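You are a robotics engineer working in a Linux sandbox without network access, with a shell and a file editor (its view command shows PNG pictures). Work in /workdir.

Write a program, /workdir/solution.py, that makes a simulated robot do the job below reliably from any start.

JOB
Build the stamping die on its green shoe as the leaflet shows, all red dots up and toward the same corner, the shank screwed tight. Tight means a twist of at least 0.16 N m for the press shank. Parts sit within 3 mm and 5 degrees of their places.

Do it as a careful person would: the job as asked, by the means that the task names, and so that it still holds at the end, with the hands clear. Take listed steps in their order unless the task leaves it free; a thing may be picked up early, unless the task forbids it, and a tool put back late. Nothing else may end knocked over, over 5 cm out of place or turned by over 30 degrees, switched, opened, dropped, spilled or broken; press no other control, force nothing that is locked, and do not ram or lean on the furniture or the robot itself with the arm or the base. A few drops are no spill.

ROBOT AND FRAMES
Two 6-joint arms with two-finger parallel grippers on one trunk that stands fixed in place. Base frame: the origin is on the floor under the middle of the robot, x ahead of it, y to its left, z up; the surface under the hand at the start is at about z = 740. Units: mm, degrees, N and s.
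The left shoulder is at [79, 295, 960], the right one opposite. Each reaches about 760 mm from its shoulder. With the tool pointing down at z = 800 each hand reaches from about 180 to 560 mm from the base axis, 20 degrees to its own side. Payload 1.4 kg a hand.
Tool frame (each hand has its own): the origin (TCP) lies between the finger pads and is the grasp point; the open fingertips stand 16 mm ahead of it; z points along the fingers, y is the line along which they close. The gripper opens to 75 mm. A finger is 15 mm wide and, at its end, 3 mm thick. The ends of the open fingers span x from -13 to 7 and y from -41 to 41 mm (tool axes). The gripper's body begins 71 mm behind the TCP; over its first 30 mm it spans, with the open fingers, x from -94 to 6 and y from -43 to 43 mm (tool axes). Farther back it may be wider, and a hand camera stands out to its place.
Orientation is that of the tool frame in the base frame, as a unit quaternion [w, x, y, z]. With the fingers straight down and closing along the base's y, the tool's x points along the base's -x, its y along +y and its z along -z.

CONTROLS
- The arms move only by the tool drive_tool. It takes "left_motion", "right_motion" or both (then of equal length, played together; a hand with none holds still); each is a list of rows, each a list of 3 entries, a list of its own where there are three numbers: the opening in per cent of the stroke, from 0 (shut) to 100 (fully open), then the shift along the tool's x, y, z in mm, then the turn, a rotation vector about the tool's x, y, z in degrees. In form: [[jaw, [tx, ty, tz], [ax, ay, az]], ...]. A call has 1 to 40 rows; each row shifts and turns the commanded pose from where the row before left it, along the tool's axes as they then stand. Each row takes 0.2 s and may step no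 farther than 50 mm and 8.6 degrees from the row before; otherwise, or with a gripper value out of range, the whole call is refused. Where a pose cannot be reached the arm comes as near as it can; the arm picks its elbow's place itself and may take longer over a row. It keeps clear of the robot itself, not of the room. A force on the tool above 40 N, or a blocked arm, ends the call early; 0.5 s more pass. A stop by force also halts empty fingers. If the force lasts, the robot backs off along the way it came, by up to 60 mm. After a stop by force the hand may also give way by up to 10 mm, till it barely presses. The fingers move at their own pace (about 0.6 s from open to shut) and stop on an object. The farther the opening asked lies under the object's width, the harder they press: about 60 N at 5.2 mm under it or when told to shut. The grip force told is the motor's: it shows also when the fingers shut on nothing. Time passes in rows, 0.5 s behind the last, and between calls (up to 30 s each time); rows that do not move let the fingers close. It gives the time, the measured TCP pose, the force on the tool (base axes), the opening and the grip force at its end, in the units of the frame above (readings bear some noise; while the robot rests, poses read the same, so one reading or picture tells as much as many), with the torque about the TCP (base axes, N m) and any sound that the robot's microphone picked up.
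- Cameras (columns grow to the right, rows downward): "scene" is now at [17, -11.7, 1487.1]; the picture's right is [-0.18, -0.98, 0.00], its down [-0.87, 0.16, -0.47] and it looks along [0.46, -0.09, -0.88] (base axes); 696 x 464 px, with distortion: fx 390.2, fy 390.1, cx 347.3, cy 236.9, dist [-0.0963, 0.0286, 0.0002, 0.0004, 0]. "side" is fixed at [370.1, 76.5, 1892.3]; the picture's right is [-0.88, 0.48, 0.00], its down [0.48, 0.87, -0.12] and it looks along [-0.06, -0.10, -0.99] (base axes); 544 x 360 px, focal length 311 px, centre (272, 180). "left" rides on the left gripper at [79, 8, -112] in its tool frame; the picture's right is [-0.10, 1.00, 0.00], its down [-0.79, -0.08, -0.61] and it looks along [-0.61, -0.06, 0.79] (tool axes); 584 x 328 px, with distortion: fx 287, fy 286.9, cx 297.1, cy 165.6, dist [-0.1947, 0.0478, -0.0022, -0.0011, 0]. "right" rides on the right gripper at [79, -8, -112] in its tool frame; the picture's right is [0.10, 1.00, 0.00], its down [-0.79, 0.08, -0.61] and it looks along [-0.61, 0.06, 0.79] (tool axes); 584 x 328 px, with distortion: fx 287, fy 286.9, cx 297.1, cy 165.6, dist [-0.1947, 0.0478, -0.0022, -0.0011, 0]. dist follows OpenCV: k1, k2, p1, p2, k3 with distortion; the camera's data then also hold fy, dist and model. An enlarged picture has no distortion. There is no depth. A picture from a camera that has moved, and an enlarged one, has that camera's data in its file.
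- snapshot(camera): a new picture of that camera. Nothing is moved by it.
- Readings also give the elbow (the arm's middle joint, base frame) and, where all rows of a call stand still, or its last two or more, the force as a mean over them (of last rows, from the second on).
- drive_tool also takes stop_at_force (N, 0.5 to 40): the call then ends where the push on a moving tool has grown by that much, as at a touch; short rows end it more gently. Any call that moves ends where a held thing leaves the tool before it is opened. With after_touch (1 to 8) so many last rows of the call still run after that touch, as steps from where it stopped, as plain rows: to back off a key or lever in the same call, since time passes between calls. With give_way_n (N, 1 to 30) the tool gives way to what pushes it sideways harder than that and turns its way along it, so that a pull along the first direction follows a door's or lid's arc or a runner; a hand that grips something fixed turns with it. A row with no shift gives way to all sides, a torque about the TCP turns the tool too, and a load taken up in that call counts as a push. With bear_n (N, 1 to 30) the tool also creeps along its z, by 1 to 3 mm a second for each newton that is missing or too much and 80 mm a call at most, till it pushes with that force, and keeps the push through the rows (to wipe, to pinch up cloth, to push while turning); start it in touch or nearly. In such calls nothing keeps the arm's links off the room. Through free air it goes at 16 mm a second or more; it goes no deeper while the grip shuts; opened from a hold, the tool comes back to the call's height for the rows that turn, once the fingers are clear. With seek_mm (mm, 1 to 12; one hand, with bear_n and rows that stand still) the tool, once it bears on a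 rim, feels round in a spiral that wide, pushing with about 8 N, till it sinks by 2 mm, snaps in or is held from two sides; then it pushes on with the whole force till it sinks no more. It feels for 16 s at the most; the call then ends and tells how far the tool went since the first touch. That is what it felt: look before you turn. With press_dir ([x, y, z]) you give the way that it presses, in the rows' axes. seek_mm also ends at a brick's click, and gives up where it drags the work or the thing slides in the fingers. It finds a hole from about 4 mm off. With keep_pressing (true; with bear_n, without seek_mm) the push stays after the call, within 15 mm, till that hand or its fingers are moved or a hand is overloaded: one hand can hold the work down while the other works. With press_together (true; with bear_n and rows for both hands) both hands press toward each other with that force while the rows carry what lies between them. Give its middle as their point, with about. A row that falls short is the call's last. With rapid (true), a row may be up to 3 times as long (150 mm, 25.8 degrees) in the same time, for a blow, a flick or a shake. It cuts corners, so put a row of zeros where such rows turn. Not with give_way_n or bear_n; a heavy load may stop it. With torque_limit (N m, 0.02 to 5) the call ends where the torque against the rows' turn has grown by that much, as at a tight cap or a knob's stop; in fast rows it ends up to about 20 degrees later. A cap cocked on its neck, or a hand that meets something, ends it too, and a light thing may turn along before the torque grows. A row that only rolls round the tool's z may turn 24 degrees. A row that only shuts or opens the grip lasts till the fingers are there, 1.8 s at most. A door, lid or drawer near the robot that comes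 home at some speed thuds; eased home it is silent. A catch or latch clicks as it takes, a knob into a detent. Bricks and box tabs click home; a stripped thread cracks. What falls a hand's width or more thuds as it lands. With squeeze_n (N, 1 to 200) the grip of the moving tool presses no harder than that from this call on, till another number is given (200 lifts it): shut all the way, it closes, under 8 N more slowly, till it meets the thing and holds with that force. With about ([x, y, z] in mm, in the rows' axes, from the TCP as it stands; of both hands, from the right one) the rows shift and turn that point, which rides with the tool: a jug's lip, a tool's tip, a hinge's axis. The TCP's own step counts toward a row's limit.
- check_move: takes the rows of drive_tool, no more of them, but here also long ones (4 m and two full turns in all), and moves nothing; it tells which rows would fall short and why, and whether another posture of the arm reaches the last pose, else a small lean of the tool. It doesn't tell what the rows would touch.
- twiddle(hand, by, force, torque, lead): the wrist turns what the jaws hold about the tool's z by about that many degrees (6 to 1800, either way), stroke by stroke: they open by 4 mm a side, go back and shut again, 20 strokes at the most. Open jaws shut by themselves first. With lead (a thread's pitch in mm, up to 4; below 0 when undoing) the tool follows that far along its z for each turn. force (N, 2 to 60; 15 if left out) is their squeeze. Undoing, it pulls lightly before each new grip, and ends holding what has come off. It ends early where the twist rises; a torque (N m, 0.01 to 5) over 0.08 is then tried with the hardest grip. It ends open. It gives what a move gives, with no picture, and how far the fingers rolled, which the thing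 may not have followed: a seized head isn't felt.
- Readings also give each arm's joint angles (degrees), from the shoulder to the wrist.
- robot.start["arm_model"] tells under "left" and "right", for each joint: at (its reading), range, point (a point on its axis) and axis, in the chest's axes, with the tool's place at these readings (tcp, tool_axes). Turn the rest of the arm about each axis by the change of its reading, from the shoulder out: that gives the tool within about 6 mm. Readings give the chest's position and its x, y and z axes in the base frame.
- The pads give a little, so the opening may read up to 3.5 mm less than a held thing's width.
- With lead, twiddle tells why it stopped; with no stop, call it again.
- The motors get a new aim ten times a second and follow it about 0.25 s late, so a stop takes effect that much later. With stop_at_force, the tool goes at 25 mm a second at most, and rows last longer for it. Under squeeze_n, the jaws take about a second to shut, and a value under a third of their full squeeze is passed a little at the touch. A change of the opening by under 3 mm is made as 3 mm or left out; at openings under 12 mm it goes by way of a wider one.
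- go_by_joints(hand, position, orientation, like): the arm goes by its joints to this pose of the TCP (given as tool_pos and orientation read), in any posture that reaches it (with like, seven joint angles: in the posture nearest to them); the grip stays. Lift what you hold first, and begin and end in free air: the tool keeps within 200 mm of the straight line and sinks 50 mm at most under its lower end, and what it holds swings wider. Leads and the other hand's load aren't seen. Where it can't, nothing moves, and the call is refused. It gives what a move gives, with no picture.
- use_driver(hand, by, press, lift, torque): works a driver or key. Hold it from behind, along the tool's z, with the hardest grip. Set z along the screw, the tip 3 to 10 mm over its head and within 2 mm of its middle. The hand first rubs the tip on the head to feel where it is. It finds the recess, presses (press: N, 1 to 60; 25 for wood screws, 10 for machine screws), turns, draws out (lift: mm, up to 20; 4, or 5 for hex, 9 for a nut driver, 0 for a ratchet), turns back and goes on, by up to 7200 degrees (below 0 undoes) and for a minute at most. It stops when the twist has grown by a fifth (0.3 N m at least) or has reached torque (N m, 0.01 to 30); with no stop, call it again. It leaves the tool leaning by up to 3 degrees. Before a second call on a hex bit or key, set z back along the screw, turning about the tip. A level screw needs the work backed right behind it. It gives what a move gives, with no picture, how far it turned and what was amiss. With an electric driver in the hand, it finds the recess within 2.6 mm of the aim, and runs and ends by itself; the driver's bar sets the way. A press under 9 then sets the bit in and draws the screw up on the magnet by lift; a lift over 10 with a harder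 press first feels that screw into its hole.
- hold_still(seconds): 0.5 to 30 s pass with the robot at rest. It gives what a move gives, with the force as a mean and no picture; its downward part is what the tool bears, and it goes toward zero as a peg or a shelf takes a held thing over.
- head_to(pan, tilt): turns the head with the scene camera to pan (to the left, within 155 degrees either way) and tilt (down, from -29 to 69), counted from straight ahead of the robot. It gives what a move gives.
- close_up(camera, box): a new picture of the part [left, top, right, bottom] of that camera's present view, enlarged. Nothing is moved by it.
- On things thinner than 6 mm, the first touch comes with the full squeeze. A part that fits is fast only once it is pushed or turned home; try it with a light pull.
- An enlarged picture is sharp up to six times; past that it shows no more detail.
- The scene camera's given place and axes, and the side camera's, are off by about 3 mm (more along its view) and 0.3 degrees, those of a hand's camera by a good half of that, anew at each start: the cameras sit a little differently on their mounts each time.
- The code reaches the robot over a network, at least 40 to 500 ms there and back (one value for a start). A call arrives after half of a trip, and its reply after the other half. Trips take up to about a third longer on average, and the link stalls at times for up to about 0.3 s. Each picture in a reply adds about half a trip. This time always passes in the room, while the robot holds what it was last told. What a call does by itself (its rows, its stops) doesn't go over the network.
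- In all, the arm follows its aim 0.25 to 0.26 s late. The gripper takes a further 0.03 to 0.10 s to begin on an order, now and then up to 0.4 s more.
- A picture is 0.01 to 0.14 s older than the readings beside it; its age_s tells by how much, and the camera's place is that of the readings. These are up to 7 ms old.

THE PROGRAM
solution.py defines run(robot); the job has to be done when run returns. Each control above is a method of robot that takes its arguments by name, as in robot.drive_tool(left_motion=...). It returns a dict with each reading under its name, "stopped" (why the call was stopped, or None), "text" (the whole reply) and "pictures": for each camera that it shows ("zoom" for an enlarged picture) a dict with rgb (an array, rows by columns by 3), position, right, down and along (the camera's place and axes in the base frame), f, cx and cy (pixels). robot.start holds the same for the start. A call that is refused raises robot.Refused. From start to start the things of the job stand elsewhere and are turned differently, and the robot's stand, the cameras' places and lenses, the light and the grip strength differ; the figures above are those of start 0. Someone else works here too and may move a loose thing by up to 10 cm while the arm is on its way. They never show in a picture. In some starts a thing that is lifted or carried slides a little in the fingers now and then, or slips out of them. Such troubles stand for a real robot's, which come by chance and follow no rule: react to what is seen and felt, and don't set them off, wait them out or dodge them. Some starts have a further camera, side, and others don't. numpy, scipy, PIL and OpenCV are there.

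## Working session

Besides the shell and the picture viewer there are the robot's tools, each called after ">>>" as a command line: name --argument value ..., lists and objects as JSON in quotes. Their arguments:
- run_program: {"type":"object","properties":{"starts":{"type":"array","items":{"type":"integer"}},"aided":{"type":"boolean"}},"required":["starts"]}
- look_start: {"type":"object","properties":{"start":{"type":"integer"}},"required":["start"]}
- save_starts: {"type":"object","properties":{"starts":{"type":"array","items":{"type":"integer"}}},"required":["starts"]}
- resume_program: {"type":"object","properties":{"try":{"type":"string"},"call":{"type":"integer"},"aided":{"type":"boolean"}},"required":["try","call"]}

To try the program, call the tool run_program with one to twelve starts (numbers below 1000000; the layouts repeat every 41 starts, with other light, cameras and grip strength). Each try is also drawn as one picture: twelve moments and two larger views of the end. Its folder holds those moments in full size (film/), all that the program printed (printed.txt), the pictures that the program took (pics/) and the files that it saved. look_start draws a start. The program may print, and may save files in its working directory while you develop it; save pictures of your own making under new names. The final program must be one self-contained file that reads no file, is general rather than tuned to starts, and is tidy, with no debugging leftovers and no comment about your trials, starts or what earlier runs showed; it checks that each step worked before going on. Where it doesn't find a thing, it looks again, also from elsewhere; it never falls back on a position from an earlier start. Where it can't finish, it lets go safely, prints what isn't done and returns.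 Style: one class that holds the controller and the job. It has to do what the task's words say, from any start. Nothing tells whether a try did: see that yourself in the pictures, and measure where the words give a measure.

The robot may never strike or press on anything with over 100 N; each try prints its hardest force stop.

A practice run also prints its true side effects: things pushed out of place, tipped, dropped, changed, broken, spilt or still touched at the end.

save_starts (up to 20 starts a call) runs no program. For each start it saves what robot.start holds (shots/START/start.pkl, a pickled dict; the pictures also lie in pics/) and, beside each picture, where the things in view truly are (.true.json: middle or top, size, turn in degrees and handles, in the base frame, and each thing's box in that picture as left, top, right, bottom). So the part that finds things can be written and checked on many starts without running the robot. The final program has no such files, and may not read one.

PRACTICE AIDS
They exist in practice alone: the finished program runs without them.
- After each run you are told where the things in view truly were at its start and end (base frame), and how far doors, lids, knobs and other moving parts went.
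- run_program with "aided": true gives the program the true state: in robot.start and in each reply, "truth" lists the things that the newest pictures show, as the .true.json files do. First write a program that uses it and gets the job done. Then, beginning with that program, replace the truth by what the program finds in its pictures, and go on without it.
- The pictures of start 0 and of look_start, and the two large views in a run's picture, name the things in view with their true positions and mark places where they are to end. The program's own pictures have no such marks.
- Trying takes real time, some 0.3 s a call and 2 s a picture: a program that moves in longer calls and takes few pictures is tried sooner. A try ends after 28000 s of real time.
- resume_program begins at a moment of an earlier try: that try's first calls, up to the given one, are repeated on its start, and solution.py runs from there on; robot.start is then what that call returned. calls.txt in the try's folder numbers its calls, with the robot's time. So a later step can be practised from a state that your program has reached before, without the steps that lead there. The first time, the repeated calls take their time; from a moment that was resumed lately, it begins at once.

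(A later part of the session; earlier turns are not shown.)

```bash
cd /workdir && cat src/d_arm.py src/e_hand.py
```

```text
# ------------------------------------------------------------------------------------ arm

def turns(axis, angles):
    return Rotation.from_rotvec(np.multiply.outer(angles, axis)).as_matrix()


class Arm:
    """Kinematics of one arm, and an estimate of how its true pose differs from its readings.

    Joint angles are counted about base z, three times y, then z and x of the level arm.  The errors are
    a fixed offset and a changing slack for each joint, and a shift and a tilt of the arm's base.
    """

    UPPER, FORE, WRIST, SHOULDER = 264.0, np.array([245.0, 60.0]), 74.0, 20.0
    TCP = np.array([44.0, 0.0, 166.3])      # from the crossing of the last two axes, in tool axes
    TOOL = rot(Y * 90 * DEG)
    SLACK = np.array([0.2, 0.2, 0.25, 0.4, 0.4, 0.4]) * DEG

    def __init__(self, name, start):
        model = start["arm_model"][name]
        self.name, self.side = name, 1 if name == "left" else -1
        self.base = np.add(start["chest position"], np.multiply(model["point"][0], [1, 1, 0]))
        sign = -self.side * np.array([1, -self.side, -self.side, -self.side, -1, 1])
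        ranges = np.delete(model["range"], 2, axis=0) - np.array([0, 0, 90, 0, 90, 0])[:, None]
        self.limits = np.sort(sign[:, None] * ranges, axis=1) * DEG
        self.errors = np.zeros(18)
        self.cov = np.diag(np.r_[np.full(6, 2.2 * DEG), self.SLACK, np.full(3, 9.0), np.full(3, 0.6 * DEG)] ** 2)
        self.tool = Frame(np.eye(4))
        self.camera = Frame(None, self.tool, spread(1.7, 0.02))
        self.fingers = Frame(np.eye(4), self.tool)
        self.q = self.aim = self.held = None
        self.origin = self.pickup = None    # where the held part was taken from, and the tool's pose there
        self.looks = 0
        self.gap = self.jaw = self.width = 75.0

    def joints_at(self, q):
        """Shoulder, elbow, wrist pitch joint and wrist crossing for n x 6 joint angles: n x 4 x 3."""
        pitch = np.cumsum(q[:, 1:4], axis=1)
        c, s = np.cos(pitch).T, np.sin(pitch).T
        out = np.cumsum([self.SHOULDER + 0 * c[0], self.UPPER * s[0], self.FORE @ [c[1], s[1]], self.WRIST * c[2]], 0).T
        up = np.cumsum([0 * c[0], self.UPPER * c[0], self.FORE @ [-s[1], c[1]], -self.WRIST * s[2]], 0).T
        return self.base + np.stack([out * np.cos(q[:, :1]), out * np.sin(q[:, :1]), up], -1)

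    def forward(self, q):
        many = np.atleast_2d(q)
        T = np.tile(np.eye(4), (len(many), 1, 1))
        T[:, :3, :3] = (turns(Z, many[:, 0]) @ turns(Y, many[:, 1:4].sum(1)) @ turns(Z, many[:, 4])
                        @ turns(X, many[:, 5]) @ self.TOOL)
        T[:, :3, 3] = self.joints_at(many)[:, 3] + T[:, :3, :3] @ self.TCP
        return T if np.ndim(q) == 2 else T[0]

    def inverse(self, T, offsets=0):
        """Joint readings for tool poses, and the room in degrees that is left to the nearest joint limit."""
        many = T.reshape(-1, 4, 4)
        wrist = many[:, :3, 3] - many[:, :3, :3] @ self.TCP - self.base
        swing = np.arctan2(wrist[:, 1], wrist[:, 0])
        M = turns(Z, -swing) @ many[:, :3, :3] @ self.TOOL.T
        pitch = np.arctan2(-M[:, 2, 0], M[:, 0, 0])
        out = np.hypot(wrist[:, 0], wrist[:, 1]) - self.SHOULDER - self.WRIST * np.cos(pitch)
        up = wrist[:, 2] + self.WRIST * np.sin(pitch)
        span, fore = np.hypot(out, up), norm(self.FORE)
        cosine = (span ** 2 - self.UPPER ** 2 - fore ** 2) / (2 * self.UPPER * fore)
        bend = np.arccos(np.clip(cosine, -1, 1))
        shoulder = np.arctan2(out, up) - np.arctan2(fore * np.sin(bend), self.UPPER + fore * np.cos(bend))
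        elbow = bend - np.arctan2(*self.FORE)
        q = np.c_[swing, shoulder, elbow, pitch - shoulder - elbow, np.arcsin(np.clip(M[:, 1, 0], -1, 1)),
                  np.arctan2(-M[:, 1, 2], M[:, 1, 1])] - offsets
        room = np.minimum(q - self.limits[:, 0], self.limits[:, 1] - q).min(1) / DEG
        stretch = np.minimum(bend, q[:, 2] + np.arctan2(*self.FORE)) / DEG
        room = np.minimum(room, (stretch - 12) / 2 - 50 * np.maximum(cosine - 1, 0))
        return (q, room) if T.ndim == 3 else (q[0], room[0])

    def stand(self, errors):
        return moved(pose(self.base), errors[12:]) @ pose(-self.base)

    def placed(self, q, errors=None):
        """Where the tool truly is at these joint readings."""
        errors = self.errors if errors is None else errors
        return self.stand(errors) @ self.forward(q + errors[:6] + errors[6:12])

    def solve(self, T):
        """The joint readings at which the tool truly is at these poses, and the room left."""
        return self.inverse(inv(self.stand(self.errors)) @ T, self.errors[:6] + self.errors[6:12])

    def off_body(self, path, balls):
        """How far these balls on the tool stay from the robot's body, in truth and by the readings."""
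        free = np.full(len(path), 40.0)
        for poses in (self.placed(path), self.forward(path)):
            near = poses[:, 0, 3] < 380
            distances = SHAPES["mount"].distance(apply(poses[near], balls[:, :3])) - balls[:, 3]
            free[near] = np.minimum(free[near], distances.min(1))
        return free

    def read(self, reply):
        w, *v = reply[self.name + "_orientation"]
        self.q = self.inverse(pose(reply[self.name + "_tool_pos"], Rotation.from_quat([*v, w]).as_matrix()))[0]
        self.gap = reply[self.name + "_finger_gap"]
        self.tool.T = self.placed(self.q)

    def expect(self):
        """Forgets part of the slack before a new look, and gives the tool its pose and covariance."""
        keep = np.r_[np.ones(6), np.full(6, 0.5), np.ones(6)]
        self.errors = self.errors * keep
        self.cov = self.cov * np.outer(keep, keep) + np.diag((1 - keep ** 2) * np.tile(self.SLACK, 3) ** 2)
        self.tool.T = self.placed(self.q)
        self.flow = np.array([offset(self.tool.T, self.placed(self.q, self.errors + step)) * 1e5
                              for step in np.eye(18) * 1e-5]).T
        self.tool.cov = self.flow @ self.cov @ self.flow.T + spread(0.1, 0.01)

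    def learn(self, cov):
        """Takes in that the tool has been seen at its frame's pose, with this covariance."""
        self.looks += 1
        gain = self.cov @ self.flow.T @ np.linalg.inv(self.tool.cov)
        for _ in range(3):
            self.errors = self.errors + gain @ offset(self.placed(self.q), self.tool.T)
        self.cov = self.cov - gain @ (self.tool.cov - cov) @ gain.T


# ----------------------------------------------------------------------------------- hand

# A finger's cross-sections: z, least x, greatest x, thickness.
FINGER = np.array([(16, -5, 7, 3), (-12, -30, 7.4, 7), (-32, -56, 7.4, 15), (-46, -92, 7.4, 21), (-62, -94, 7.4, 24)])
LENS = np.array([79.0, 0.0, -112.0])


def finger_sections(heights):
    return np.c_[heights, np.transpose([np.interp(-heights, -FINGER[:, 0], column) for column in FINGER.T[1:]])]


def hand_shape(gap):
    """The gripper as its camera sees it."""
    shape = Shape().hull(list(itertools.product((-94, 8), (-65, 65), (-62, -100))))
    for side in (-1, 1):
        for pair in (FINGER[:2], FINGER[1:3], FINGER[2:]):
            shape.hull([(x, side * (gap / 2 + y), z + 0.5) for z, least, most, thick in pair
                        for x in (least - 1, most + 0.5) for y in (-0.7, thick + 1)])
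        for a, b in (((5, 0, 15.3), (-2.5, 0, 15.3)), ((-7.2, 0, 13), (-21.4, 0, -5)), ((-21.4, 0, -5), (-40.2, 0, -35)),
                     ((7.4, 2.27, 12), (7.4, 5.84, -8)), ((7.4, 7.1, -14), (7.4, 21.7, -49))):
            shape.line(*[(x, side * (gap / 2 + y), z) for x, y, z in (a, b)])
    return shape


@functools.lru_cache(None)
def hand_balls(*gaps):
    """Balls (x, y, z, radius) that cover the gripper, its camera and the wrist at these openings."""
    balls = []
    for z, least, most, thick in finger_sections(np.array([16, 13, 9, 4, -2, -9, -18, -28, -38, -48, -60.0])):
        xs = np.linspace(least, most, max(3, int((most - least) / 16) + 2))
        for y in (min(gaps) / 2, max(gaps) / 2 + thick):
            balls += [(x, side * y, z, min(2, (16 - z) / 16)) for x in xs for side in (-1, 1)]
    balls += [(x, y, -67, 4.5) for x in np.linspace(-90, 2, 8) for y in np.linspace(-38, 38, 7)]
    balls += [(x, y, z, 12) for x in np.linspace(-83, -5, 4) for y in (-31, 0, 31) for z in (-84, -112)]
    balls += [(86, 0, -121, 20), (55, 0, -122, 14), (28, 0, -118, 14)]
    balls += [(-44, 0, z, 38) for z in (-140, -166, -195)]
    return np.array(balls)


# Per kind: the ways to close on it (axis, width, heights of the grip), and the turns that leave it the same.
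HALF_TURN = [np.eye(4), turn(Z, np.pi)]
ANY_TURN = [turn(Z, k * 15 * DEG) for k in range(24)]
HOLDS = {
    "insert": ([(Y, 40, (12, 15, 17)), (X, 64, (12, 15, 17))], [np.eye(4)]),
    "guide": ([(X, 68, (7, 9)), (Y, 14, (7, 9))], HALF_TURN),
    "pillar": ([(Y, 16, (75, 92))], ANY_TURN),
    "stripper": ([(Y, 56, (4.5, 6, 7.5))], [np.eye(4)]),
    "spring": ([(Y, 28, (16, 21))], ANY_TURN),
    "punch plate": ([(Y, 56, (5, 7, 9))], [np.eye(4)]),
    "round punch": ([(Y, 13, (55, 56.5))], ANY_TURN),
    "square punch": ([(Y, 30, (55, 56.5)), (X, 27, (55, 56.5))], HALF_TURN),
    "top plate": ([(Y, 56, (8, 11))], HALF_TURN),
    "shank": ([(Y, 25, (33, 38))], ANY_TURN),
    "rest": ([(Y, 40, (6, 7.5))], ANY_TURN),
}


def nearest_like(kind, T, other):
    """Of the poses in which a part looks as it does at T, the one that is turned least from `other`."""
    return min(T @ np.array(HOLDS[kind][1]), key=lambda like: norm(offset(like, other)[3:]))


def opening(width, margin):
    return min(75.0, width + 2 * margin)


@functools.lru_cache(None)
def grips(kind):
    """The grips on a part: poses of the tool in the part's frame, widths, costs for a poor hold or a poor view,
    and whether the part's foot is out of the camera's sight."""
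    shape, found = SHAPES[kind], []
    pad = np.array(list(itertools.product(np.arange(-6, 7, 1.5), (0,), np.arange(-12, 16, 1.5))))
    ways, symmetries = HOLDS[kind]
    signs = (1,) if len(symmetries) > 1 else (1, -1)
    for (axis, width, heights), sign in itertools.product(ways, signs):
        balls = hand_balls(opening(width, 6))
        for height, angle, depth in itertools.product(heights, np.arange(-135, 136, 7.5), (2, 8, 13)):
            along = rot(axis * angle * DEG) @ -Z
            G = pose(height * Z - depth * along, np.c_[np.cross(sign * axis, along), sign * axis, along])
            touching = np.mean(shape.distance(apply(G, pad + Y * (width / 2 - 1.2))) < 0)
            room = shape.distance(apply(G, balls[:, :3])) - balls[:, 3]
            if touching > 0.1 and room.min() > 1.5:
                foot = apply(inv(G), np.zeros(3)) - LENS
                unseen = np.arctan2(-foot[0], foot[2]) < 12 * DEG
                ray = shape.middle - apply(G, LENS)
                featureless = kind == "guide" and abs(ray[2]) < 0.25 * norm(ray)
                found.append((G, width, 0.15 / touching + 5 * featureless, unseen))
    return [np.array(column) for column in zip(*found)]


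def rough_grips(part):
    """Poses of the tool for dragging a part over the table, with their openings and costs: the open fingers round it,
    askew and off the middle too, or the shut ones over a pillar hole if it is a plate."""
    T, shape = part.world(), part.shape
    top = part.extent()[1][2]
    level = np.flatnonzero(np.abs(T[2, :3]) < 0.5)
    short, long = level[np.argsort(shape.sizes[level])]
    tips = np.array([(x, side * y, 16) for side in (-1, 1) for y in (40.5, shape.sizes[short] / 2) for x in (-5, 7)])
    holes = apply(T, [(x, y, 0) for _, x, y, _, _ in PILLAR_HOLES])[:, :2] if shape.is_plate else ()
    found = []
    for yaw, roll, tilt in itertools.product(range(0, 360, 10), (-10, 0, 10), range(-30, 61, 10)):
        R = rot(Z * (np.arctan2(T[1, long], T[0, long]) + yaw * DEG)) @ rot(X * roll * DEG) @ rot(Y * (180 - tilt) * DEG)
        if abs(tilt) <= 10:
            found += [(pose((*hole, top + 4) - R @ (1, 0, 16), R), 0, 1.5 + abs(tilt) / 20) for hole in holes]
        drops = (tips @ R[2]).reshape(2, 2, 2).min(2)
        for height, along in itertools.product({TABLE + 2.5, max(TABLE + 2.5, top - 16)}, range(-50, 51, 25)):
            z = height - drops.min()
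            if z + drops[:, 1].max() < top - 3 and abs(along) < max(shape.sizes[long] / 2 - 20, 1):
                middle = part.middle() + along * T[:3, long] - 10 * R[:, 2]
                cost = abs(roll) / 15 + abs(along) / 80 + abs(np.sin(2 * yaw * DEG))
                found.append((pose((*middle[:2], z), R), 75, cost))
    return [np.array(column) for column in zip(*found)]
```

```bash
cd /workdir && sed -n 1,420p src/f_builder.py
```

```text
# ------------------------------------------------------------------------------------ job

# Kind, what it is aimed at, its seat there, and how far it goes in from the first touch.
STEPS = [
    ("insert", "shoe", (0, 0, 14), 10),
    ("guide", "shoe", (0, -29, 24), 9),
    ("guide", "shoe", (0, 29, 24), 9),
    ("pillar", "shoe", (-58, 0, 6), 18),
    ("pillar", "shoe", (58, 0, 6), 18),
    ("stripper", "shoe", (0, 0, 38), 80),
    ("spring", "shoe", (-58, 0, 46), 72),
    ("spring", "shoe", (58, 0, 46), 72),
    ("punch plate", "shoe", (0, 0, 78), 40),
    ("round punch", "punch plate", (-16, 0, -37), 49),
    ("square punch", "punch plate", (12, 0, -37), 49),
    ("top plate", "punch plate", (0, 0, 12), 28),
    ("shank", "top plate", (0, 0, 11), 7),
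]
IN_FINGERS = spread((0.8, 0.3, 0.8), (0.4, 1.2, 0.4))
SLIPPED = spread((3, 0.4, 3), (0.7, 5, 0.7))
IN_BLOCK = spread((1, 1, 0.1), (0.5, 0.5, 1))
# Where the hands look for what the head can't see: first along the robot's mount, then farther out.
SEARCH_POINTS = [(210, -330), (210, -100), (210, -560), (210, 180), (400, -600), (430, -350), (430, -100),
                 (430, 200), (620, -500), (620, -250)]
# Where a place is felt for, try by try: shifts along and across the hand camera's line of sight.
NUDGES = [(0, 0), (0, 0), (2, 0), (-2, 0), (0, 0), (0, 2), (0, -2), (3.5, 0), (-3.5, 0)]
GOOD_FIT, FOUND = 0.55, 0.54
ASIDE = 45                              # how far to the side a plate is held while the die under it is measured
PITCH = 1.5
SEATED, TIGHT = 0.15, 0.28              # the twists in N m at which the shank's run-in and its tightening end


class Setback(Exception):
    """A step didn't work out; the scene has to be looked at again."""


class DieBuilder:
    def __init__(self, robot):
        self.robot, self.reply = robot, robot.start
        self.lenses = robot.start["pictures"]
        self.arms = [Arm(name, robot.start) for name in ("right", "left")]
        self.right, self.left = self.arms
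        self.things, self.missing, self.failures = [], [], []
        for kind in WAYS:
            self.missing += [Frame(np.eye(4), kind=kind) for _ in range(1 + (kind in ("guide", "pillar", "spring")))]
        named = {thing.kind: thing for thing in self.missing}
        self.shoe, self.shank, self.rest = named["shoe"], named["shank"], named["rest"]
        self.places = [Place(kind, named[host], seat, depth) for kind, host, seat, depth in STEPS]
        self.stand = Place("shank", self.rest, (0, 0, 3), 7)
        self.square = Place("top plate", self.shoe, (0, 0, 90), 28)
        for part, x in zip(self.missing[-3:], (-75, -25, 25)):
            part.place = Place(part.kind, named["block"], (x, 0, 6), 24)
            part.put(named["block"], part.place.T, IN_BLOCK)
        self.ground = []                     # where things have stood, so where there is table
        self.rest_home = self.rest.middle()
        self.leans = []                      # how far off the top plate was before each straightening
        self.head, self.attempt, self.unsure, self.dropped = None, None, True, False
        self.random = np.random.default_rng(0)
        self.mount = Frame(pose(8 * X), kind="mount")       # as it blocks the view, with a margin
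        self.take(robot.start)
        for arm in self.arms:
            arm.aim = arm.q
            arm.camera.T = inv(arm.forward(arm.q)) @ camera_pose(self.lenses[arm.name])

    # ---------------------------------------------------------------- moving

    def take(self, reply):
        self.reply = reply
        for arm in self.arms:
            arm.read(reply)
        return reply

    def drive(self, arm, rows, **options):
        """Plays rows of shift and turn.  Tells whether they ran to their end."""
        motion = [[arm.jaw / 0.75, list(row[:3]), list(row[3:] / DEG)] for row in rows]
        self.take(self.robot.drive_tool(**{arm.name + "_motion": motion}, **options))
        if self.reply["stopped"]:
            arm.aim = arm.q
        if arm.held and arm.jaw == 0 and arm.gap < arm.width - 5:
            part, arm.held, self.dropped = arm.held, None, True
            self.lose(part)
            raise Setback(f"the {part.kind} slipped out of the fingers")
        if "out of reach" in self.reply["text"] and norm(self.lag(arm)) > 10:
            arm.aim = arm.q
            raise Setback("the arm can't get there")
        return not self.reply["stopped"]

    def set_jaw(self, arm, gap, **options):
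        arm.jaw = float(gap)
        self.drive(arm, [np.zeros(6)], **options)

    def follow(self, arm, path, speed, **options):
        """Moves along a dense path of joint readings, easing in and out."""
        poses = arm.forward(path)
        turning = Rotation.from_matrix(poses[1:, :3, :3] @ poses[:-1, :3, :3].transpose(0, 2, 1)).magnitude()
        effort = np.max([np.linalg.norm(np.diff(poses[:, :3, 3], axis=0), axis=1) / (0.2 * speed),
                         turning / (min(7, speed / 8) * DEG), np.abs(np.diff(path, axis=0)).max(1) / (8 * DEG)], 0)
        progress = np.r_[0, np.cumsum(effort + 1e-6)]
        count = int(np.ceil(progress[-1] + min(3, 2 * progress[-1])))
        pace = np.minimum(np.minimum(np.arange(count), np.arange(count)[::-1]) + 1, 4)
        marks = np.r_[0, np.cumsum(pace)] / pace.sum() * progress[-1]
        poses = arm.forward(np.transpose([np.interp(marks, progress, joint) for joint in path.T]))
        rows = [offset(np.eye(4), step) for step in inv(poses[:-1]) @ poses[1:]]
        arm.aim = path[-1]
        return all(self.drive(arm, rows[k:k + 40], **options) for k in range(0, count, 40))

    def lag(self, arm):
        """How far the tool is from where it was last sent."""
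        return arm.tool.T[:3, 3] - arm.placed(arm.aim)[:3, 3]

    def slide(self, arm, goal, speed=60, pressing=False, **options):
        """Moves the tool on a straight line; while it is `pressing`, from where it was last told to be."""
        start = arm.aim if pressing else arm.q
        T = arm.placed(start)
        step = offset(T, goal)
        path, room = arm.solve(np.array([moved(T, s * step) for s in np.linspace(0, 1, 12)]))
        if room[-1] < -3:
            raise Setback("out of reach")
        return self.follow(arm, path, speed, **options)

    def clearance(self, arm, path, gaps, ignore=(), load=None):
        """For each set of joint readings, the free space round the hand, the forearm and the load.  The space under
        a thing counts as filled."""
        balls = hand_balls(*gaps)
        if load is not None:
            points = apply(load.T, load.shape.edges[::3, :3])
            balls = np.vstack([balls, np.c_[points, np.abs(load.shape.edges[::3, 6])]])
        joints = apply(arm.stand(arm.errors), arm.joints_at(path + arm.errors[:6]))
        forearm = np.stack([joints[:, 2] + s * (joints[:, 1] - joints[:, 2]) for s in (0, 0.2, 0.4, 0.6)], 1)
        points = np.concatenate([apply(arm.placed(path), balls[:, :3]), forearm], 1)
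        radii = np.r_[balls[:, 3], np.full(4, 50)]
        free = np.minimum(points[..., 2] - TABLE - radii, 40)
        reach = radii.max() + 40
        least, most = points.min((0, 1)) - reach, points.max((0, 1)) + reach
        for body in self.things:
            if body is load or body in ignore:
                continue
            low, high = body.extent()
            if (low < most)[:2].all() and (high > least).all():
                probes = np.maximum(points, (-np.inf, -np.inf, low[2]))
                near = (np.abs(probes - (low + high) / 2) - (high - low) / 2).max(-1) - radii < free
                free[near] = np.minimum(free[near], body.distance(probes[near]) - np.broadcast_to(radii, near.shape)[near])
        return np.minimum(free.min(1), arm.off_body(path, balls))

    def lifted(self, arm, q, height):
        """The joint readings with the tool at this height at least, drawn in or out if it has to be."""
        T = arm.placed(q)
        if height <= T[2, 3]:
            return q
        inward = (arm.base - T[:3, 3]) * [1, 1, 0]
        shifts = [inward / norm(inward) * s + Z * (height - T[2, 3]) for s in (0, 15, -15, 30, -30, 60, -60, 100)]
        options, room = arm.solve(np.array([pose(shift) @ T for shift in shifts]))
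        options = np.clip(options, *(arm.limits + [4 * DEG, -4 * DEG]).T)
        free = self.clearance(arm, options, (round(arm.gap),), load=arm.held)
        return options[np.argmax(np.minimum(room, 4) + 3 * np.minimum(free, 2))]

    def travel(self, arm, goal):
        """Goes to these joint readings over the things on the table."""
        gaps = (round(arm.gap), round(max(arm.gap, arm.jaw)))
        floor = min(arm.placed(q)[2, 3] for q in (arm.q, goal))
        best = (-np.inf,)
        for height in np.arange(floor if arm.held else max(floor, TABLE + 160), TABLE + 340, 25):
            corners = [arm.q, self.lifted(arm, arm.q, height), self.lifted(arm, goal, height), goal]
            path = np.vstack([np.linspace(a, b, int(np.abs(b - a).max() / (1.5 * DEG)) + 2)
                              for a, b in zip(corners, corners[1:])])
            free = self.clearance(arm, path, gaps, load=arm.held)
            gone = np.r_[0, np.cumsum(np.linalg.norm(np.diff(arm.placed(path)[:, :3, 3], axis=0), axis=1))]
            near_ends = np.minimum(free[0] + 0.2 * gone, free[-1] + 0.2 * (gone[-1] - gone)) - 2
            wanted = np.minimum(35 if arm.held else 25, near_ends)
            best = max(best, ((free - wanted).min(), path, free), key=lambda option: option[0])
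            if best[0] >= 0:
                break
        _, path, free = best
        if free[-1] < -3:
            raise Setback("there is no room for the hand")
        if not self.follow(arm, path, 170 if arm.held else 220, **(dict(stop_at_force=15) if free.min() < 1 else {})):
            raise Setback("stopped on the way")

    def park(self, arm):
        rest = np.array([85 * arm.side, -10, 25, 70, 0, 0]) * DEG
        if np.abs(arm.q - rest).max() > 4 * DEG:
            self.travel(arm, rest)

    # --------------------------------------------------------------- looking

    def close_up(self, name, rays, most):
        """An enlarged picture of all that lies in these directions from a camera, as x and y over z."""
        lens = self.lenses[name]
        size = np.array(lens["rgb"].shape[1::-1])
        rays = np.clip(rays, -1.4, 1.4)
        square = np.minimum((rays ** 2).sum(1, keepdims=True), 2)
        k1, k2 = lens.get("dist", (0, 0))[:2]
        pixels = rays * (1 + k1 * square + k2 * square ** 2) * lens["f"] + [lens["cx"], lens["cy"]]
        low, high = np.clip(pixels.min(0), 0, size), np.clip(pixels.max(0), 0, size)
        half = size / 2 * np.clip(((high - low) / size).max(), 1 / most, 1)
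        middle = np.clip((low + high) / 2, half, size - half)
        box = [int(v) for v in (*(middle - half), *(middle + half))]
        return self.robot.close_up(camera=name, box=box)["pictures"]["zoom"]

    def overview(self):
        """The head camera's view of the table, put together from enlarged pictures."""
        f, centre = 1000, np.array([1000, 620])
        canvas = np.zeros((1240, 2000, 3), np.uint8)
        for way in itertools.product((-0.62, 0, 0.62), (-0.38, 0, 0.38)):
            tile = self.close_up("scene", way + np.outer((-1, 1), (0.33, 0.21)), 6)
            scale = f / tile["f"]
            warp = np.c_[scale * np.eye(2), centre - scale * np.array([tile["cx"], tile["cy"]])]
            cv2.warpAffine(tile["rgb"], warp, canvas.shape[1::-1], canvas, borderMode=cv2.BORDER_TRANSPARENT)
        picture = dict(rgb=canvas, f=f, cx=centre[0], cy=centre[1])
        self.head = camera_pose(tile)
        return View(picture, Frame(self.head), [self.mount, *self.things])

    def vantage(self, arm, point, height, unlike=0 * Z):
        """Goes to where the hand's camera has a free view of a point from this height, if possible in a direction
        that is not the `unlike` one."""
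        poses, rays = [], []
        for yaw, tilt in itertools.product(np.arange(0, 360, 15) * DEG, np.arange(-30, 31, 10) * DEG):
            R = rot(Z * yaw) @ rot(Y * (np.pi + tilt))
            rays.append(R @ (-0.42, 0, 0.91))
            poses.append(pose(point + rays[-1] * height / rays[-1][2] - R @ LENS, R))
        poses = np.array(poses)
        eyes = apply(poses, LENS[None])[:, 0]
        cost = self.strain(arm, poses, np.full(len(poses), 75), 0, 0, None, room=20)
        cost += 20 * ((eyes[:, 0] < 190) | (poses[:, 2, 3] < TABLE + 130))
        cost += np.abs(arm.solve(poses)[0] - arm.q).max(1) / 6 + 10 * np.maximum(np.dot(rays, unlike) - 0.7, 0)
        for body in self.things:
            if body.distance(point) > 5:
                cost += 3 * body.shape.hides(apply(inv(body.world()), point), apply(inv(body.world()), eyes))
        if cost.min() < 20:
            arm.jaw = 75.0
            self.travel(arm, arm.solve(poses[np.argmin(cost)])[0])
        return cost.min() < 20

    def hand_view(self, arm, points):
        arm.fingers.shape = hand_shape(arm.gap)
        local = apply(inv(arm.camera.world()), points)
        picture = self.close_up(arm.name, local[:, :2] / np.maximum(local[:, 2:], 1), 3)
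        return View(picture, arm.camera, [arm.fingers, self.mount, *self.things])

    def find_fingers(self, arm):
        """Measures where the hand's camera sits, by the outline of the open fingers."""
        view = self.hand_view(arm, apply(arm.tool.T, list(itertools.product((-40, 8), (-50, 50), (-30, 20)))))
        view.blockers, arm.fingers.shape.solids = [], []
        start = arm.camera.T
        if view.search([arm.fingers], arm.camera) < 0.5:
            arm.camera.T = start

    def measure_hold(self, view, part):
        """Fits the held part, also where it has slid or swung in the fingers.  Tells whether it is made out."""
        def weigh():
            seen = view.visible_edges([part])
            possible = not fast or part.place.is_under(part)
            return SimpleNamespace(T=part.T, fit=view.support(seen) * possible, count=len(seen[part]))

        def better(old, new):
            gain = min(new.fit - old.fit, (new.fit * new.count - old.fit * old.count) / max(old.count, 1))
            return new if gain > (0.15 if old.fit > GOOD_FIT else 0.07) else old

        fast = part.place and part.place.holds_fast(part)
        view.refine(view.visible_edges([part]), [part], [part.seat], (4, 3, 3))
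        steady = weigh()
        part.T, part.cov = part.seat, SLIPPED
        view.search([part], part)
        best = better(steady, weigh())
        if best.fit < GOOD_FIT + 0.1:
            down = -part.parent.T[2, :3] * [1, 0, 1]
            slips = itertools.product(np.arange(0, part.shape.sizes[2] / 2, 8), np.arange(-60, 61, 15) * DEG)
            view.search_among(part, [turn(Y, swing) @ pose(slide * down) @ part.seat for slide, swing in slips])
            best = better(best, weigh())
        part.T, part.cov = best.T, IN_FINGERS if best is steady else SLIPPED
        self.note("held", best.fit)
        if best.fit < GOOD_FIT:
            part.T, part.cov = part.seat, IN_FINGERS
            return steady.fit > GOOD_FIT - 0.08
        change = offset(part.seat, part.T)
        if change @ np.linalg.solve(SLIPPED, change) > 16:
            part.seat = part.T
        # The part's size in the picture tells little of its distance, so that rests on how it was gripped.
        information = view.refine(view.visible_edges([part]), [part], [part.seat], (3,))
        ray = apply(part.T, part.shape.middle) - view.camera.T[:3, 3]
        doubt = np.r_[ray * 0.25 / part.shape.sizes[:2].max(), 0, 0, 0]
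        keep = np.linalg.inv(np.eye(6) + information @ np.outer(doubt, doubt))
        pull = np.linalg.solve(part.cov, offset(part.seat, part.T))
        part.T = moved(part.T, np.linalg.solve(keep @ information + np.linalg.inv(part.cov), keep @ pull - pull))
        part.cov, change = IN_FINGERS, offset(part.seat, part.T)
        if change @ np.linalg.solve(IN_FINGERS, change) > 16:
            part.seat = part.T
        return True

    def sees_hold(self, arm):
        return self.measure_hold(self.hand_view(arm, arm.held.corners(20)), arm.held)

    def look(self, arm, subject, focus=None, guesses=()):
        """Measures a thing with all that it stands in or on, the held part and the tool in one picture.
        Returns the view if the thing is made out, near its last pose or one of the `guesses`."""
        arm.expect()
        tool, held, anchor = arm.tool, arm.held, subject.parent or subject
        carry = np.vstack([tool.jacobian(anchor.T[None, :3, 3])[0], np.eye(6)[3:]])
        own, wide = anchor.cov, anchor.cov + carry @ tool.cov @ carry.T
        margin = 4 + 2.5 * np.sqrt(np.diag(wide)[:3].max()) + 15 * (anchor is not subject)
        points = [(focus or subject).corners(margin)] + ([held.corners(4)] if held else [])
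        view = self.hand_view(arm, np.vstack(points + [apply(anchor.T @ T, subject.shape.middle) for T in guesses]))
        if held and not self.measure_hold(view, held):
            raise Setback(f"the {held.kind} can't be made out in the fingers")
        bodies = self.riders(anchor)
        free = [tool, *bodies]
        before = [frame.T for frame in free]
        prior = [frame.T if frame.seat is None else frame.seat for frame in free]
        anchor.cov = wide
        fit = view.search(bodies, anchor)
        anchor.cov = own
        self.note("fit", fit)
        if fit > 0.45 and anchor is not subject:
            fit, expected = view.search([subject], subject, 3), subject.T
            if guesses and (other := view.search_among(subject, guesses)) > fit + 0.08:
                fit, prior[free.index(subject)] = other, subject.T
            else:
                subject.T = expected
        self.note("fit", fit)
        if fit < GOOD_FIT - 0.05:
            for frame, T in zip(free, before):
                frame.T = T
            return None
        information = view.refine(view.visible_edges(bodies), free, prior, (3, 5, 3, 3))
        posterior = np.linalg.inv(information + block_diag(*[np.linalg.inv(frame.cov) for frame in free]))
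        arm.learn(posterior[:6, :6])
        k = 6 * free.index(anchor)
        anchor.cov = posterior[k:k + 6, k:k + 6] + spread((1, 1, 0.03), (0.01, 0.01, 0.5))
        return view

    # ------------------------------------------------------------- surveying

    def find(self, kind):
        return [thing for thing in self.things if thing.kind == kind]

    def riders(self, root):
        """A thing, and then all that stands in or on it."""
        return [root] + [body for body in self.things + self.missing if body.parent is root]

    def lose(self, thing):
        if thing.place:
            thing.place.taken = False
        thing.T, thing.parent, thing.seat, thing.last_seen = thing.world(), None, None, thing.middle()
        for body in self.riders(thing):
            self.things.remove(body)
            self.missing.append(body)

    def regain(self, thing):
        for body in self.riders(thing):
            self.missing.remove(body)
            self.things.append(body)

    def seek(self, view, doubt, wanted, also_askew=True):
        """Looks for missing things in one picture.  Returns those that it finds."""
        found = []
        for root in sorted(wanted, key=lambda thing: list(WAYS).index(thing.kind)):
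            if root.parent is not None:
                continue
            bodies, fits = self.riders(root), []
            for tilt in WAYS[root.kind]:
                if not fits or fits[0][0] < 0.72:
                    fits.append((view.locate(bodies, tilt, doubt) - 0.1 * bool(fits), root.T))
            score, root.T = max(fits, key=lambda fit: fit[0])
            self.note("seek", root.kind, score, root.middle())
            if score < FOUND and also_askew and root.last_seen is not None and root.kind in HOLDS:
                score = view.locate_askew(root)
                self.note("seek askew", root.kind, score, root.middle(), root.T[:3, 2])
            if score > FOUND:
                root.cov, root.place = ON_TABLE, None
                self.regain(root)
                view.blockers += bodies
                found.append(root)
        return found

    def inspect(self, thing, unlike):
        """Looks at a thing from near by, if possible in a direction that is not the `unlike` one."""
        arm = self.nearest_arm(thing.middle())
        if self.vantage(arm, thing.middle(), 200, unlike):
            self.sight(arm, thing)

    def cross_check(self, things, eye):
        """Looks from another side at things that were seen askew, since one picture leaves their distance open."""
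        for thing in things:
            if thing.askew:
                ray = np.r_[unit(thing.middle() - eye), 0, 0, 0]
                thing.cov = ASKEW + 12 ** 2 * np.outer(ray, ray)
                self.inspect(thing, ray[:3])

    def any_direction(self):
        return unit(self.random.normal((0, 0, -1.5), 1))

    def survey(self):
        """Sees that each thing is still where it was, and finds those that aren't."""
        for arm in self.arms:
            self.park(arm)
        view = self.overview()
        for root in [thing for thing in self.things if thing.parent is None]:
            bodies, before, root.cov = self.riders(root), root.T, ASKEW if root.askew else 2 * ON_TABLE
            guests = [Frame(part.place.T, root, kind=part.kind) for part in self.missing
                      if part.place and part.place.parent is root]
            if view.share_in_sight(bodies) > 0.7 and all(view.confirm(bodies + more, 4) < 0.5 for more in ([], guests)):
                root.T = before
                self.lose(root)
        view.blockers = [self.mount, *self.things]
        self.seek(view, 0, [thing for thing in self.missing if not thing.place], also_askew=False)
        for part in [thing for thing in self.things if thing.parent and not thing.built_in]:
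            if view.support(view.visible_edges([part])) < 0.35:
                self.lose(part)
        for part in [thing for thing in self.missing if thing.place and thing.place.parent in self.things]:
            self.wake(self.right)
            if self.vantage(self.right, part.place.world()[:3, 3] + Z * part.shape.sizes[2] / 2, 230):
                self.regain(part)
                self.settle(self.right, part, np.arange(3, part.place.depth + 5, 3))
        view.blockers = [self.mount, *self.things]
        self.cross_check(self.seek(view, 0, self.missing), self.head[:3, 3])
        clues = [(thing.last_seen[:2], 240) for thing in self.missing if thing.last_seen is not None]
        for point, height in clues + [(point, 320) for point in SEARCH_POINTS]:
            if any(thing.kind != "leaflet" for thing in self.missing):
                self.search_round(np.array([*point, TABLE]), height)
```

```bash
cd /workdir && sed -n 421,790p src/f_builder.py
```

```text
        for thing in self.missing:
            thing.refuted = []
        self.ground += [thing.corners()[:, :2] for thing in self.things if thing.kind != "leaflet"]

    def search_round(self, point, height):
        """Looks for the missing things with a hand's camera, from this height over a point on the table."""
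        arm = self.nearest_arm(point)
        if not self.vantage(arm, point, height, self.any_direction()):
            return
        view = self.hand_view(arm, point + 0.47 * height * np.array([X, -X, Y, -Y]))
        found = self.seek(view, spread((2, 2, 6), (1.5, 1.5, 0)), self.missing)
        for thing in found:
            thing.cov = spread((10, 10, 0.2), (0.05, 0.05, 4))
            if not thing.askew and not self.look(arm, thing):
                self.lose(thing)
        self.cross_check(found, arm.camera.world()[:3, 3])

    def nearest_arm(self, point):
        """The arm on this point's side, made ready for work."""
        arm = self.left if point[1] > 0 else self.right
        self.wake(arm)
        return arm

    def wake(self, arm):
        """Makes room for an arm.  Before its first work, it learns its errors by looking at two large things."""
        for other in self.arms:
            if other is not arm:
                self.park(other)
        large = [thing for thing in self.things if thing.parent is None and 150 < thing.shape.sizes[0] < 250]
        for thing in sorted(large, key=lambda thing: norm(thing.middle() - arm.base - 300 * X)):
            if arm.looks < 2 and self.vantage(arm, thing.middle(), 280):
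                self.look(arm, thing)

    # -------------------------------------------------------------- planning

    def strain(self, arm, poses, widths, lift, margin, part, careful=True, room=0.6):
        """What it costs to have the tool at each pose and `lift` above it; infinite where it can't be."""
        cost = np.full(len(poses), np.inf)
        tilt = np.arccos(np.clip(-poses[:, 2, 2], -1, 1)) / DEG
        index = np.flatnonzero((tilt < 70) & (np.abs(poses[:, 2, 1]) < 0.4))
        if len(index):
            q, spare = arm.solve(poses[index])
            above, left = arm.solve(raised(poses[index], lift))
            spare = np.minimum(spare, left)
            index, q, above, spare = (column[spare > 2] for column in (index, q, above, spare))
            over_mount = np.clip((190 - apply(poses[index], LENS[None])[:, 0, 0]) / 40, 0, 1)
            cost[index] = (tilt[index] / 40) ** 2 + 3 * np.maximum(1 - spare / 14, 0) ** 2 + over_mount
            for T in self.failures:
                cost[index] += 2 * np.exp(-(((poses[index] - T) / [0.4, 0.4, 0.4, 25]) ** 2).sum((1, 2)))
            for width in set(widths[index]) if careful else ():
                same = widths[index] == width
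                gaps = (width, opening(width, margin))
                off_body = np.minimum(*(arm.off_body(path[same], hand_balls(*gaps)) for path in (q, above)))
                free = np.minimum(self.clearance(arm, q[same], gaps, [part]), np.maximum(off_body / 2, off_body - 10) - 1.5)
                cost[index[same]] += np.where(free > room, 2 * np.maximum(1 - free / 3, 0) ** 2, np.inf)
        return cost

    def grip_costs(self, arm, part, T, lift, margin, careful=True, among=None):
        """For each grip on the part at pose T: its least cost, and the part's like pose that has it."""
        holds, widths = grips(part.kind)[:2]
        alike = T @ np.array(HOLDS[part.kind][1])
        index = np.arange(len(holds)) if among is None else np.flatnonzero(among)
        poses = (alike[None] @ holds[index, None]).reshape(-1, 4, 4)
        costs = np.full((len(holds), len(alike)), np.inf)
        costs[index] = self.strain(arm, poses, np.repeat(widths[index], len(alike)), lift, margin, part,
                                   careful).reshape(-1, len(alike))
        return costs.min(1), alike[costs.argmin(1)]

    def blindness(self, arm, place, T, grip, width):
        """The cost of how little the hand's camera would see of a place, with its part at T in this grip."""
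        T = T @ pose(ASIDE * place.covered * Y)
        bodies, lens = self.riders(place.root()), self.lenses[arm.name]
        fingers = Frame(T @ grip)
        fingers.shape = hand_shape(width)
        blank = dict(lens, rgb=np.ones_like(lens["rgb"]), f=0.93 * lens["f"])
        view = View(blank, Frame(fingers.T @ arm.camera.T), [fingers, Frame(T, kind=place.kind)])
        seen = sum(map(len, view.visible_edges(bodies).values()))
        return 6 * max(0, 1 - seen / min(70, len(bodies[0].shape.edges) / 4)) ** 2

    def plan(self, arm, part, start, goal, place=None):
        """The cheapest way to bring a part from one pose to another, on the table or in a place, in one grip."""
        holds, widths, costs, unseen = grips(part.kind)
        lift = 15 + place.depth if place else 15
        picking, starts = self.grip_costs(arm, part, start, 50, 5)
        placing, goals = self.grip_costs(arm, part, goal, lift, 3, among=np.isfinite(picking))
        total = costs + picking + placing + (10 * unseen if place else 0)
        unchecked = np.full(len(total), place is not None)
        while unchecked[k := np.argmin(total)] and np.isfinite(total[k]):
            total[k] += self.blindness(arm, place, raised(goals[k], lift - 6), holds[k], widths[k])
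            unchecked[k] = False
        return SimpleNamespace(cost=total[k], arm=arm, part=part, grip=holds[k], width=widths[k],
                               start=starts[k], goal=goals[k])

    def standing_room(self, part, poses):
        """For each pose of a part, how far it would be from other things and from the rim of the known table."""
        points = apply(poses, part.shape.edges[::2, :3])
        rim = ConvexHull(np.vstack(self.ground)).equations
        free = np.minimum(25 - (points[..., :2] @ rim[:, :2].T + rim[:, 2]).max((1, 2)), 30)
        for body in self.things:
            low, high = body.extent()
            near = (free > 0) & (points.min(1) < high + 30).all(1) & (points.max(1) > low - 30).all(1)
            if body is not part and near.any():
                free[near] = np.minimum(free[near], body.distance(points[near]).min(1))
        return free

    def free_spots(self, part, count=300):
        """Poses on the table, clear of all other things, in which the part could be set down.  A guide that lies
        on its side need only be turned so far that it tips upright."""
        tipped = [30 * X, -30 * X] if part.kind == "guide" and part.world()[2, 2] < 0.5 else []
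        ways = [part.shape.resting(tilt) for tilt in WAYS[part.kind] + tipped]
        ways = [T for T in ways if -0.3 < T[2, 2] - part.world()[2, 2] < 1.3] or ways[:1]
        draws = self.random.uniform((220, -600, 0), (560, 200, 2 * np.pi), (3000, 3))
        poses = np.array([pose((x, y, 0), rot(Z * yaw)) @ ways[k % len(ways)] for k, (x, y, yaw) in enumerate(draws)])
        return poses[self.standing_room(part, poses) > 15][:count]

    def plan_relay(self, part, place):
        """The cheapest move to a free spot from which the right hand can take the part on to its place."""
        costs, unseen = grips(part.kind)[2:]
        spots, goal = self.free_spots(part), place.world()

        def rough(arm, known):
            among = known <= min(np.sort(known)[min(len(known) - 1, 70)], 99)
            return np.array([(known + self.grip_costs(arm, part, T, 50, 5, False, among)[0]).min() for T in spots])

        onward = rough(self.right, costs + 10 * unseen + self.grip_costs(self.right, part, goal, place.depth + 15, 3)[0])
        stuck = 25 - 5 * spots[:, 2, 2]
        options = []
        for arm in self.arms:
            total = rough(arm, costs + self.grip_costs(arm, part, part.world(), 50, 5)[0]) + np.minimum(onward, stuck)
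            total += np.linalg.norm(spots[:, :3, 3] - part.world()[:3, 3], axis=1) / 1000 + 0.5 * (arm is self.left)
            options += [(cost, arm, T) for cost, T in zip(total, spots) if np.isfinite(cost)]
        best = None
        for k, (estimate, arm, T) in enumerate(sorted(options, key=lambda option: option[0])[:25]):
            if best and best.cost < estimate + 0.5 + 0.2 * k:
                break
            plan = self.plan(arm, part, part.world(), T)
            plan.cost += min(self.plan(self.right, part, T, goal, place).cost, 25 - 5 * T[2, 2])
            best = min(best or plan, plan, key=lambda option: option.cost)
        return best

    def plan_drag(self, part):
        """The cheapest short drag over the table to where a part can be gripped properly, if there is one."""
        T, costs = part.world(), grips(part.kind)[2]
        ways = np.repeat([rot(Z * k * 30 * DEG) @ X for k in range(12)], 3, 0) * np.tile([40, 75, 110], 12)[:, None]
        sweeps = np.array([pose(s * way) @ T for way in ways for s in np.linspace(0.2, 1, 5)])
        ways = ways[self.standing_room(part, sweeps).reshape(len(ways), -1).min(1) > 8]
        onward = [min((costs + self.grip_costs(arm, part, pose(way) @ T, 50, 5)[0]).min() for arm in self.arms)
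                  + norm(way) / 100 for way in ways]
        poses, widths, awkward = rough_grips(part)
        options = []
        for arm in self.arms:
            picking = awkward + self.strain(arm, poses, widths, 50, 0, None, room=1.5)
            index = np.argsort(picking)[:60]
            for k in np.argsort(onward)[:8]:
                total = onward[k] + picking[index] + sum(self.strain(arm, pose(s * ways[k]) @ poses[index], widths[index],
                                                                     50, 0, part) for s in (0.33, 0.67, 1)) / 3
                best = index[np.argmin(total)]
                options.append(SimpleNamespace(cost=total.min(), arm=arm, part=part, width=widths[best], start=T,
                                               way=ways[k], grip=inv(T) @ poses[best]))
        return min(options, key=lambda option: option.cost, default=None)

    # -------------------------------------------------------------- handling

    def grip_pose(self, plan, height=0):
        return raised(plan.part.world() @ plan.grip, height)

    def feel_to(self, plan, height):
        if not self.slide(plan.arm, self.grip_pose(plan, height), stop_at_force=15) or norm(self.lag(plan.arm)) > 9:
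            raise Setback(f"the hand met something at the {plan.part.kind}")

    def sight(self, arm, part):
        """Looks at a part that is about to be taken, and sees that its dot and its holes are where they should be."""
        view = self.look(arm, part)
        if not view or view.lacks_dot(part):
            gone = part.parent if part.parent and not self.look(arm, part.parent) else part
            gone.refuted.append(gone.world())
            self.lose(gone)
            raise Setback(f"the {part.kind} isn't where it was")
        if part.kind == "guide" and part.parent is None and view.corrects_roll(part):
            raise Setback("the guide lies on another face")

    def reach_for(self, plan):
        """Brings the open fingers down round a part."""
        arm, part = plan.arm, plan.part
        alike = inv(part.world()) @ plan.start
        part.T, part.seat = part.T @ alike, None if part.seat is None else part.seat @ alike
        self.attempt = self.grip_pose(plan)
        rim = part.extent()[1][2] - apply(self.attempt, hand_balls(plan.width)[:6, :3])[:, 2].min()
        arm.expect()
        hover = self.attempt[2, 3] + rim + 15 + 2.5 * np.sqrt(arm.tool.cov[2, 2])
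        if self.clearance(arm, arm.solve(raised(self.attempt, hover - self.attempt[2, 3]))[0][None], (75,))[0] > 8:
            arm.jaw = 75.0
        else:
            self.park(arm)
            self.set_jaw(arm, opening(plan.width, 6))
        self.travel(arm, self.lifted(arm, arm.solve(self.attempt)[0], hover))
        self.sight(arm, part)
        arm.jaw = opening(plan.width, 6)
        for _ in range(3):
            self.feel_to(plan, rim + 6)
            self.sight(arm, part)
            if norm(offset(arm.tool.T, self.grip_pose(plan))[:2]) < 2:
                break
        self.feel_to(plan, 0)

    def grasp(self, plan):
        """Centres the fingers on the part between them and shuts them."""
        arm, part = plan.arm, plan.part
        for _ in range(3):
            if not self.look(arm, part) or norm(offset(arm.tool.T, self.grip_pose(plan)) * [0.7, 0.7, 1, 30, 30, 30]) < 1.2:
                break
            self.slide(arm, self.grip_pose(plan))
        arm.width = plan.width - 1
        self.set_jaw(arm, 0)
        if abs(arm.gap - arm.width) > 3:
            raise Setback(f"the fingers missed the {part.kind}")
        miss = offset(inv(plan.grip), inv(arm.tool.T) @ part.world()) * [1, 0, 1, 0, 1, 0]
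        arm.origin, arm.pickup = copy.copy(part), arm.tool.T
        if part.place:
            part.place.taken = False
        part.put(arm.tool, moved(inv(plan.grip), miss), IN_FINGERS)
        arm.held, part.askew, part.refuted = part, False, []

    def pick(self, plan):
        self.wake(plan.arm)
        self.reach_for(plan)
        self.grasp(plan)

    def drag(self, plan):
        """Takes a part in a light grip, as it happens to lie, or hooks it by a hole, and draws it over the table."""
        arm = plan.arm
        self.wake(arm)
        self.reach_for(plan)
        self.set_jaw(arm, 0, squeeze_n=20)
        arm.width = arm.gap
        if not plan.width:
            self.lower(arm, 14)
        self.slide(arm, pose(plan.way + (2 if plan.width else -3) * Z) @ arm.tool.T, stop_at_force=25)
        self.set_jaw(arm, plan.width, squeeze_n=200)
        self.slide(arm, raised(arm.tool.T, 35))
        self.lose(plan.part)
        self.unsure = True

    def lift(self, arm):
        """Lifts the gripped part, and puts it back at once if it doesn't come along as it should."""
        part, gripped = arm.held, arm.held.T
        self.slide(arm, raised(arm.tool.T, 40))
        if not self.sees_hold(arm) or np.abs(apply(inv(gripped) @ part.T, part.shape.edges[:, :3])
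                                             - part.shape.edges[:, :3]).max() > 7:
            self.lay_back(arm)
            raise Setback(f"the {part.kind} slid in the fingers")

    def carry(self, arm, goal):
        """Takes the held part to a pose, and sees how it sits in the fingers before it comes down to it."""
        part = arm.held
        T = goal @ inv(part.T)
        self.travel(arm, self.lifted(arm, arm.solve(T)[0], T[2, 3] + part.shape.sizes[2] / 4))
        if not self.sees_hold(arm) or arm.solve(goal @ inv(part.T))[1] < 0:
            raise Setback(f"the {part.kind} has moved in the fingers")
        self.travel(arm, arm.solve(goal @ inv(part.T))[0])

    def let_go(self, arm):
        """Opens the fingers and draws them up off the part."""
        part, arm.held = arm.held, None
        part.T, part.parent, part.seat, part.cov = part.world(), None, None, ON_TABLE
        self.set_jaw(arm, opening(arm.width, 4))
        self.slide(arm, raised(arm.tool.T, 35))

    def lower(self, arm, reach):
        """Goes down by this much at most, till what is held stands on something."""
        floor = arm.tool.T[2, 3] - reach
        for _ in range(4):
            if self.slide(arm, raised(arm.tool.T, floor - arm.tool.T[2, 3]), stop_at_force=6):
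                return
            height = arm.tool.T[2, 3]
            self.slide(arm, raised(arm.tool.T, -3.5))
            if arm.tool.T[2, 3] > height - 1.7 or self.reply[arm.name + "_wrist_force"][2] > 14:
                return

    def set_down(self, arm, goal):
        part = arm.held
        self.carry(arm, raised(goal, 16))
        self.lower(arm, 36)
        self.let_go(arm)
        part.T, part.place = pose((*part.T[:2, 3], goal[2, 3]), goal[:3, :3]), None
        if part.kind == "guide" and goal[2, 2] > 0.5:
            part.T = part.shape.fallen(part.T, UPRIGHT)
        self.sight(arm, part)

    def lay_back(self, arm):
        """From over the spot where it was taken, lowers the held part by feel and lets it go."""
        part, origin = arm.held, arm.origin
        self.lower(arm, arm.tool.T[2, 3] - arm.pickup[2, 3] + 4)
        self.let_go(arm)
        part.T, part.place = origin.T, origin.place
        if origin.parent:
            part.put(origin.parent, origin.T, IN_BLOCK)

    def put_back(self, arm):
        """Frees the hand: a part that is half in stays there, any other goes back to where it came from."""
        part, home = arm.held, arm.origin.place
        if part.place and norm(part.place.error(part)[:3]) < part.place.depth - 1:
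            self.let_go(arm)
            self.lose(part)
        elif home and home.parent in self.things and self.sees_hold(arm):
            arm.origin.place = None
            home.T = nearest_like(part.kind, home.T, arm.origin.T)
            self.approach(arm, home)
            self.enter(arm, home)
            self.push_home(arm, home)
        else:
            self.travel(arm, arm.solve(raised(arm.pickup, 50))[0])
            self.lay_back(arm)

    def wiggle(self, arm, pivot, shift, tilt):
        """Circles the held part in a widening spiral, by shifting it and by tilting it about the pivot."""
        start = arm.placed(arm.aim)
        poses = []
        for k, size in enumerate(np.r_[np.linspace(0, 1, 30), 0.6, 0.3, 0]):
            way = size * np.array([np.cos(k * 0.9), np.sin(k * 0.9), 0])
            poses.append(pose(shift * way) @ turn(way * tilt + Z * size * np.sin(k * 0.55), DEG, pivot) @ start)
        poses = arm.forward(arm.solve(np.array(poses))[0])
        self.drive(arm, [offset(np.eye(4), step) for step in inv(poses[:-1]) @ poses[1:]])

    def misfit(self, arm, place):
        """Looks at the held part and at its place, unless that is covered.  Returns the shift and the turn from
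        the place to the part."""
        if not (self.sees_hold(arm) if place.covered else self.look(arm, place.parent, place) or self.look(arm, place.root())):
            raise Setback(f"the {place.kind} can't be made out over its seat")
        self.note("error", place.error(arm.held))
        return place.error(arm.held)

    def over(self, arm, place, height):
        """The pose of the tool that has the held part this high over its place."""
        return raised(place.world(), height) @ inv(arm.held.T)

    def aside(self, arm, place):
        """The shift that takes the held part off a covered place, to the side with more room."""
        shifts = np.outer((-1, 1), place.world()[:3, 1]) * ASIDE * place.covered
        q, room = arm.solve(np.array([pose(1.3 * shift) @ self.over(arm, place, place.depth + 10) for shift in shifts]))
        return shifts[np.argmax(np.minimum(room, self.clearance(arm, q, (round(arm.gap),), load=arm.held)))]

    def sight_place(self, arm, place):
        if not self.look(arm, place.root()):
            raise Setback(f"the {place.root().kind} isn't where it was")

    def approach(self, arm, place):
        """Carries the held part over its place."""
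        self.attempt = self.over(arm, place, 0)
        self.carry(arm, pose(1.3 * self.aside(arm, place)) @ raised(place.world(), place.depth + 15))
        self.sight_place(arm, place)
        arm.held.place = place

    def line_up(self, arm, place):
        """Brings the held part close over its place.  A covered place is measured on the way in from the side."""
        if place.covered:
            shift = self.aside(arm, place)
            for share in (1.3, 1):
                self.slide(arm, pose(share * shift) @ self.over(arm, place, place.depth + 10))
            self.sight_place(arm, place)
            self.slide(arm, self.over(arm, place, place.depth + 8))
        for _ in range(4):
            self.slide(arm, self.over(arm, place, place.depth + 3))
            error = self.misfit(arm, place)
            if norm(error[:2]) < 1.0 and norm(error[3:]) < 1.0 * DEG:
                return

    def back_out(self, arm, place):
        self.slide(arm, self.over(arm, place, place.depth + 4 + 6 * place.covered), 30, pressing=True)
```

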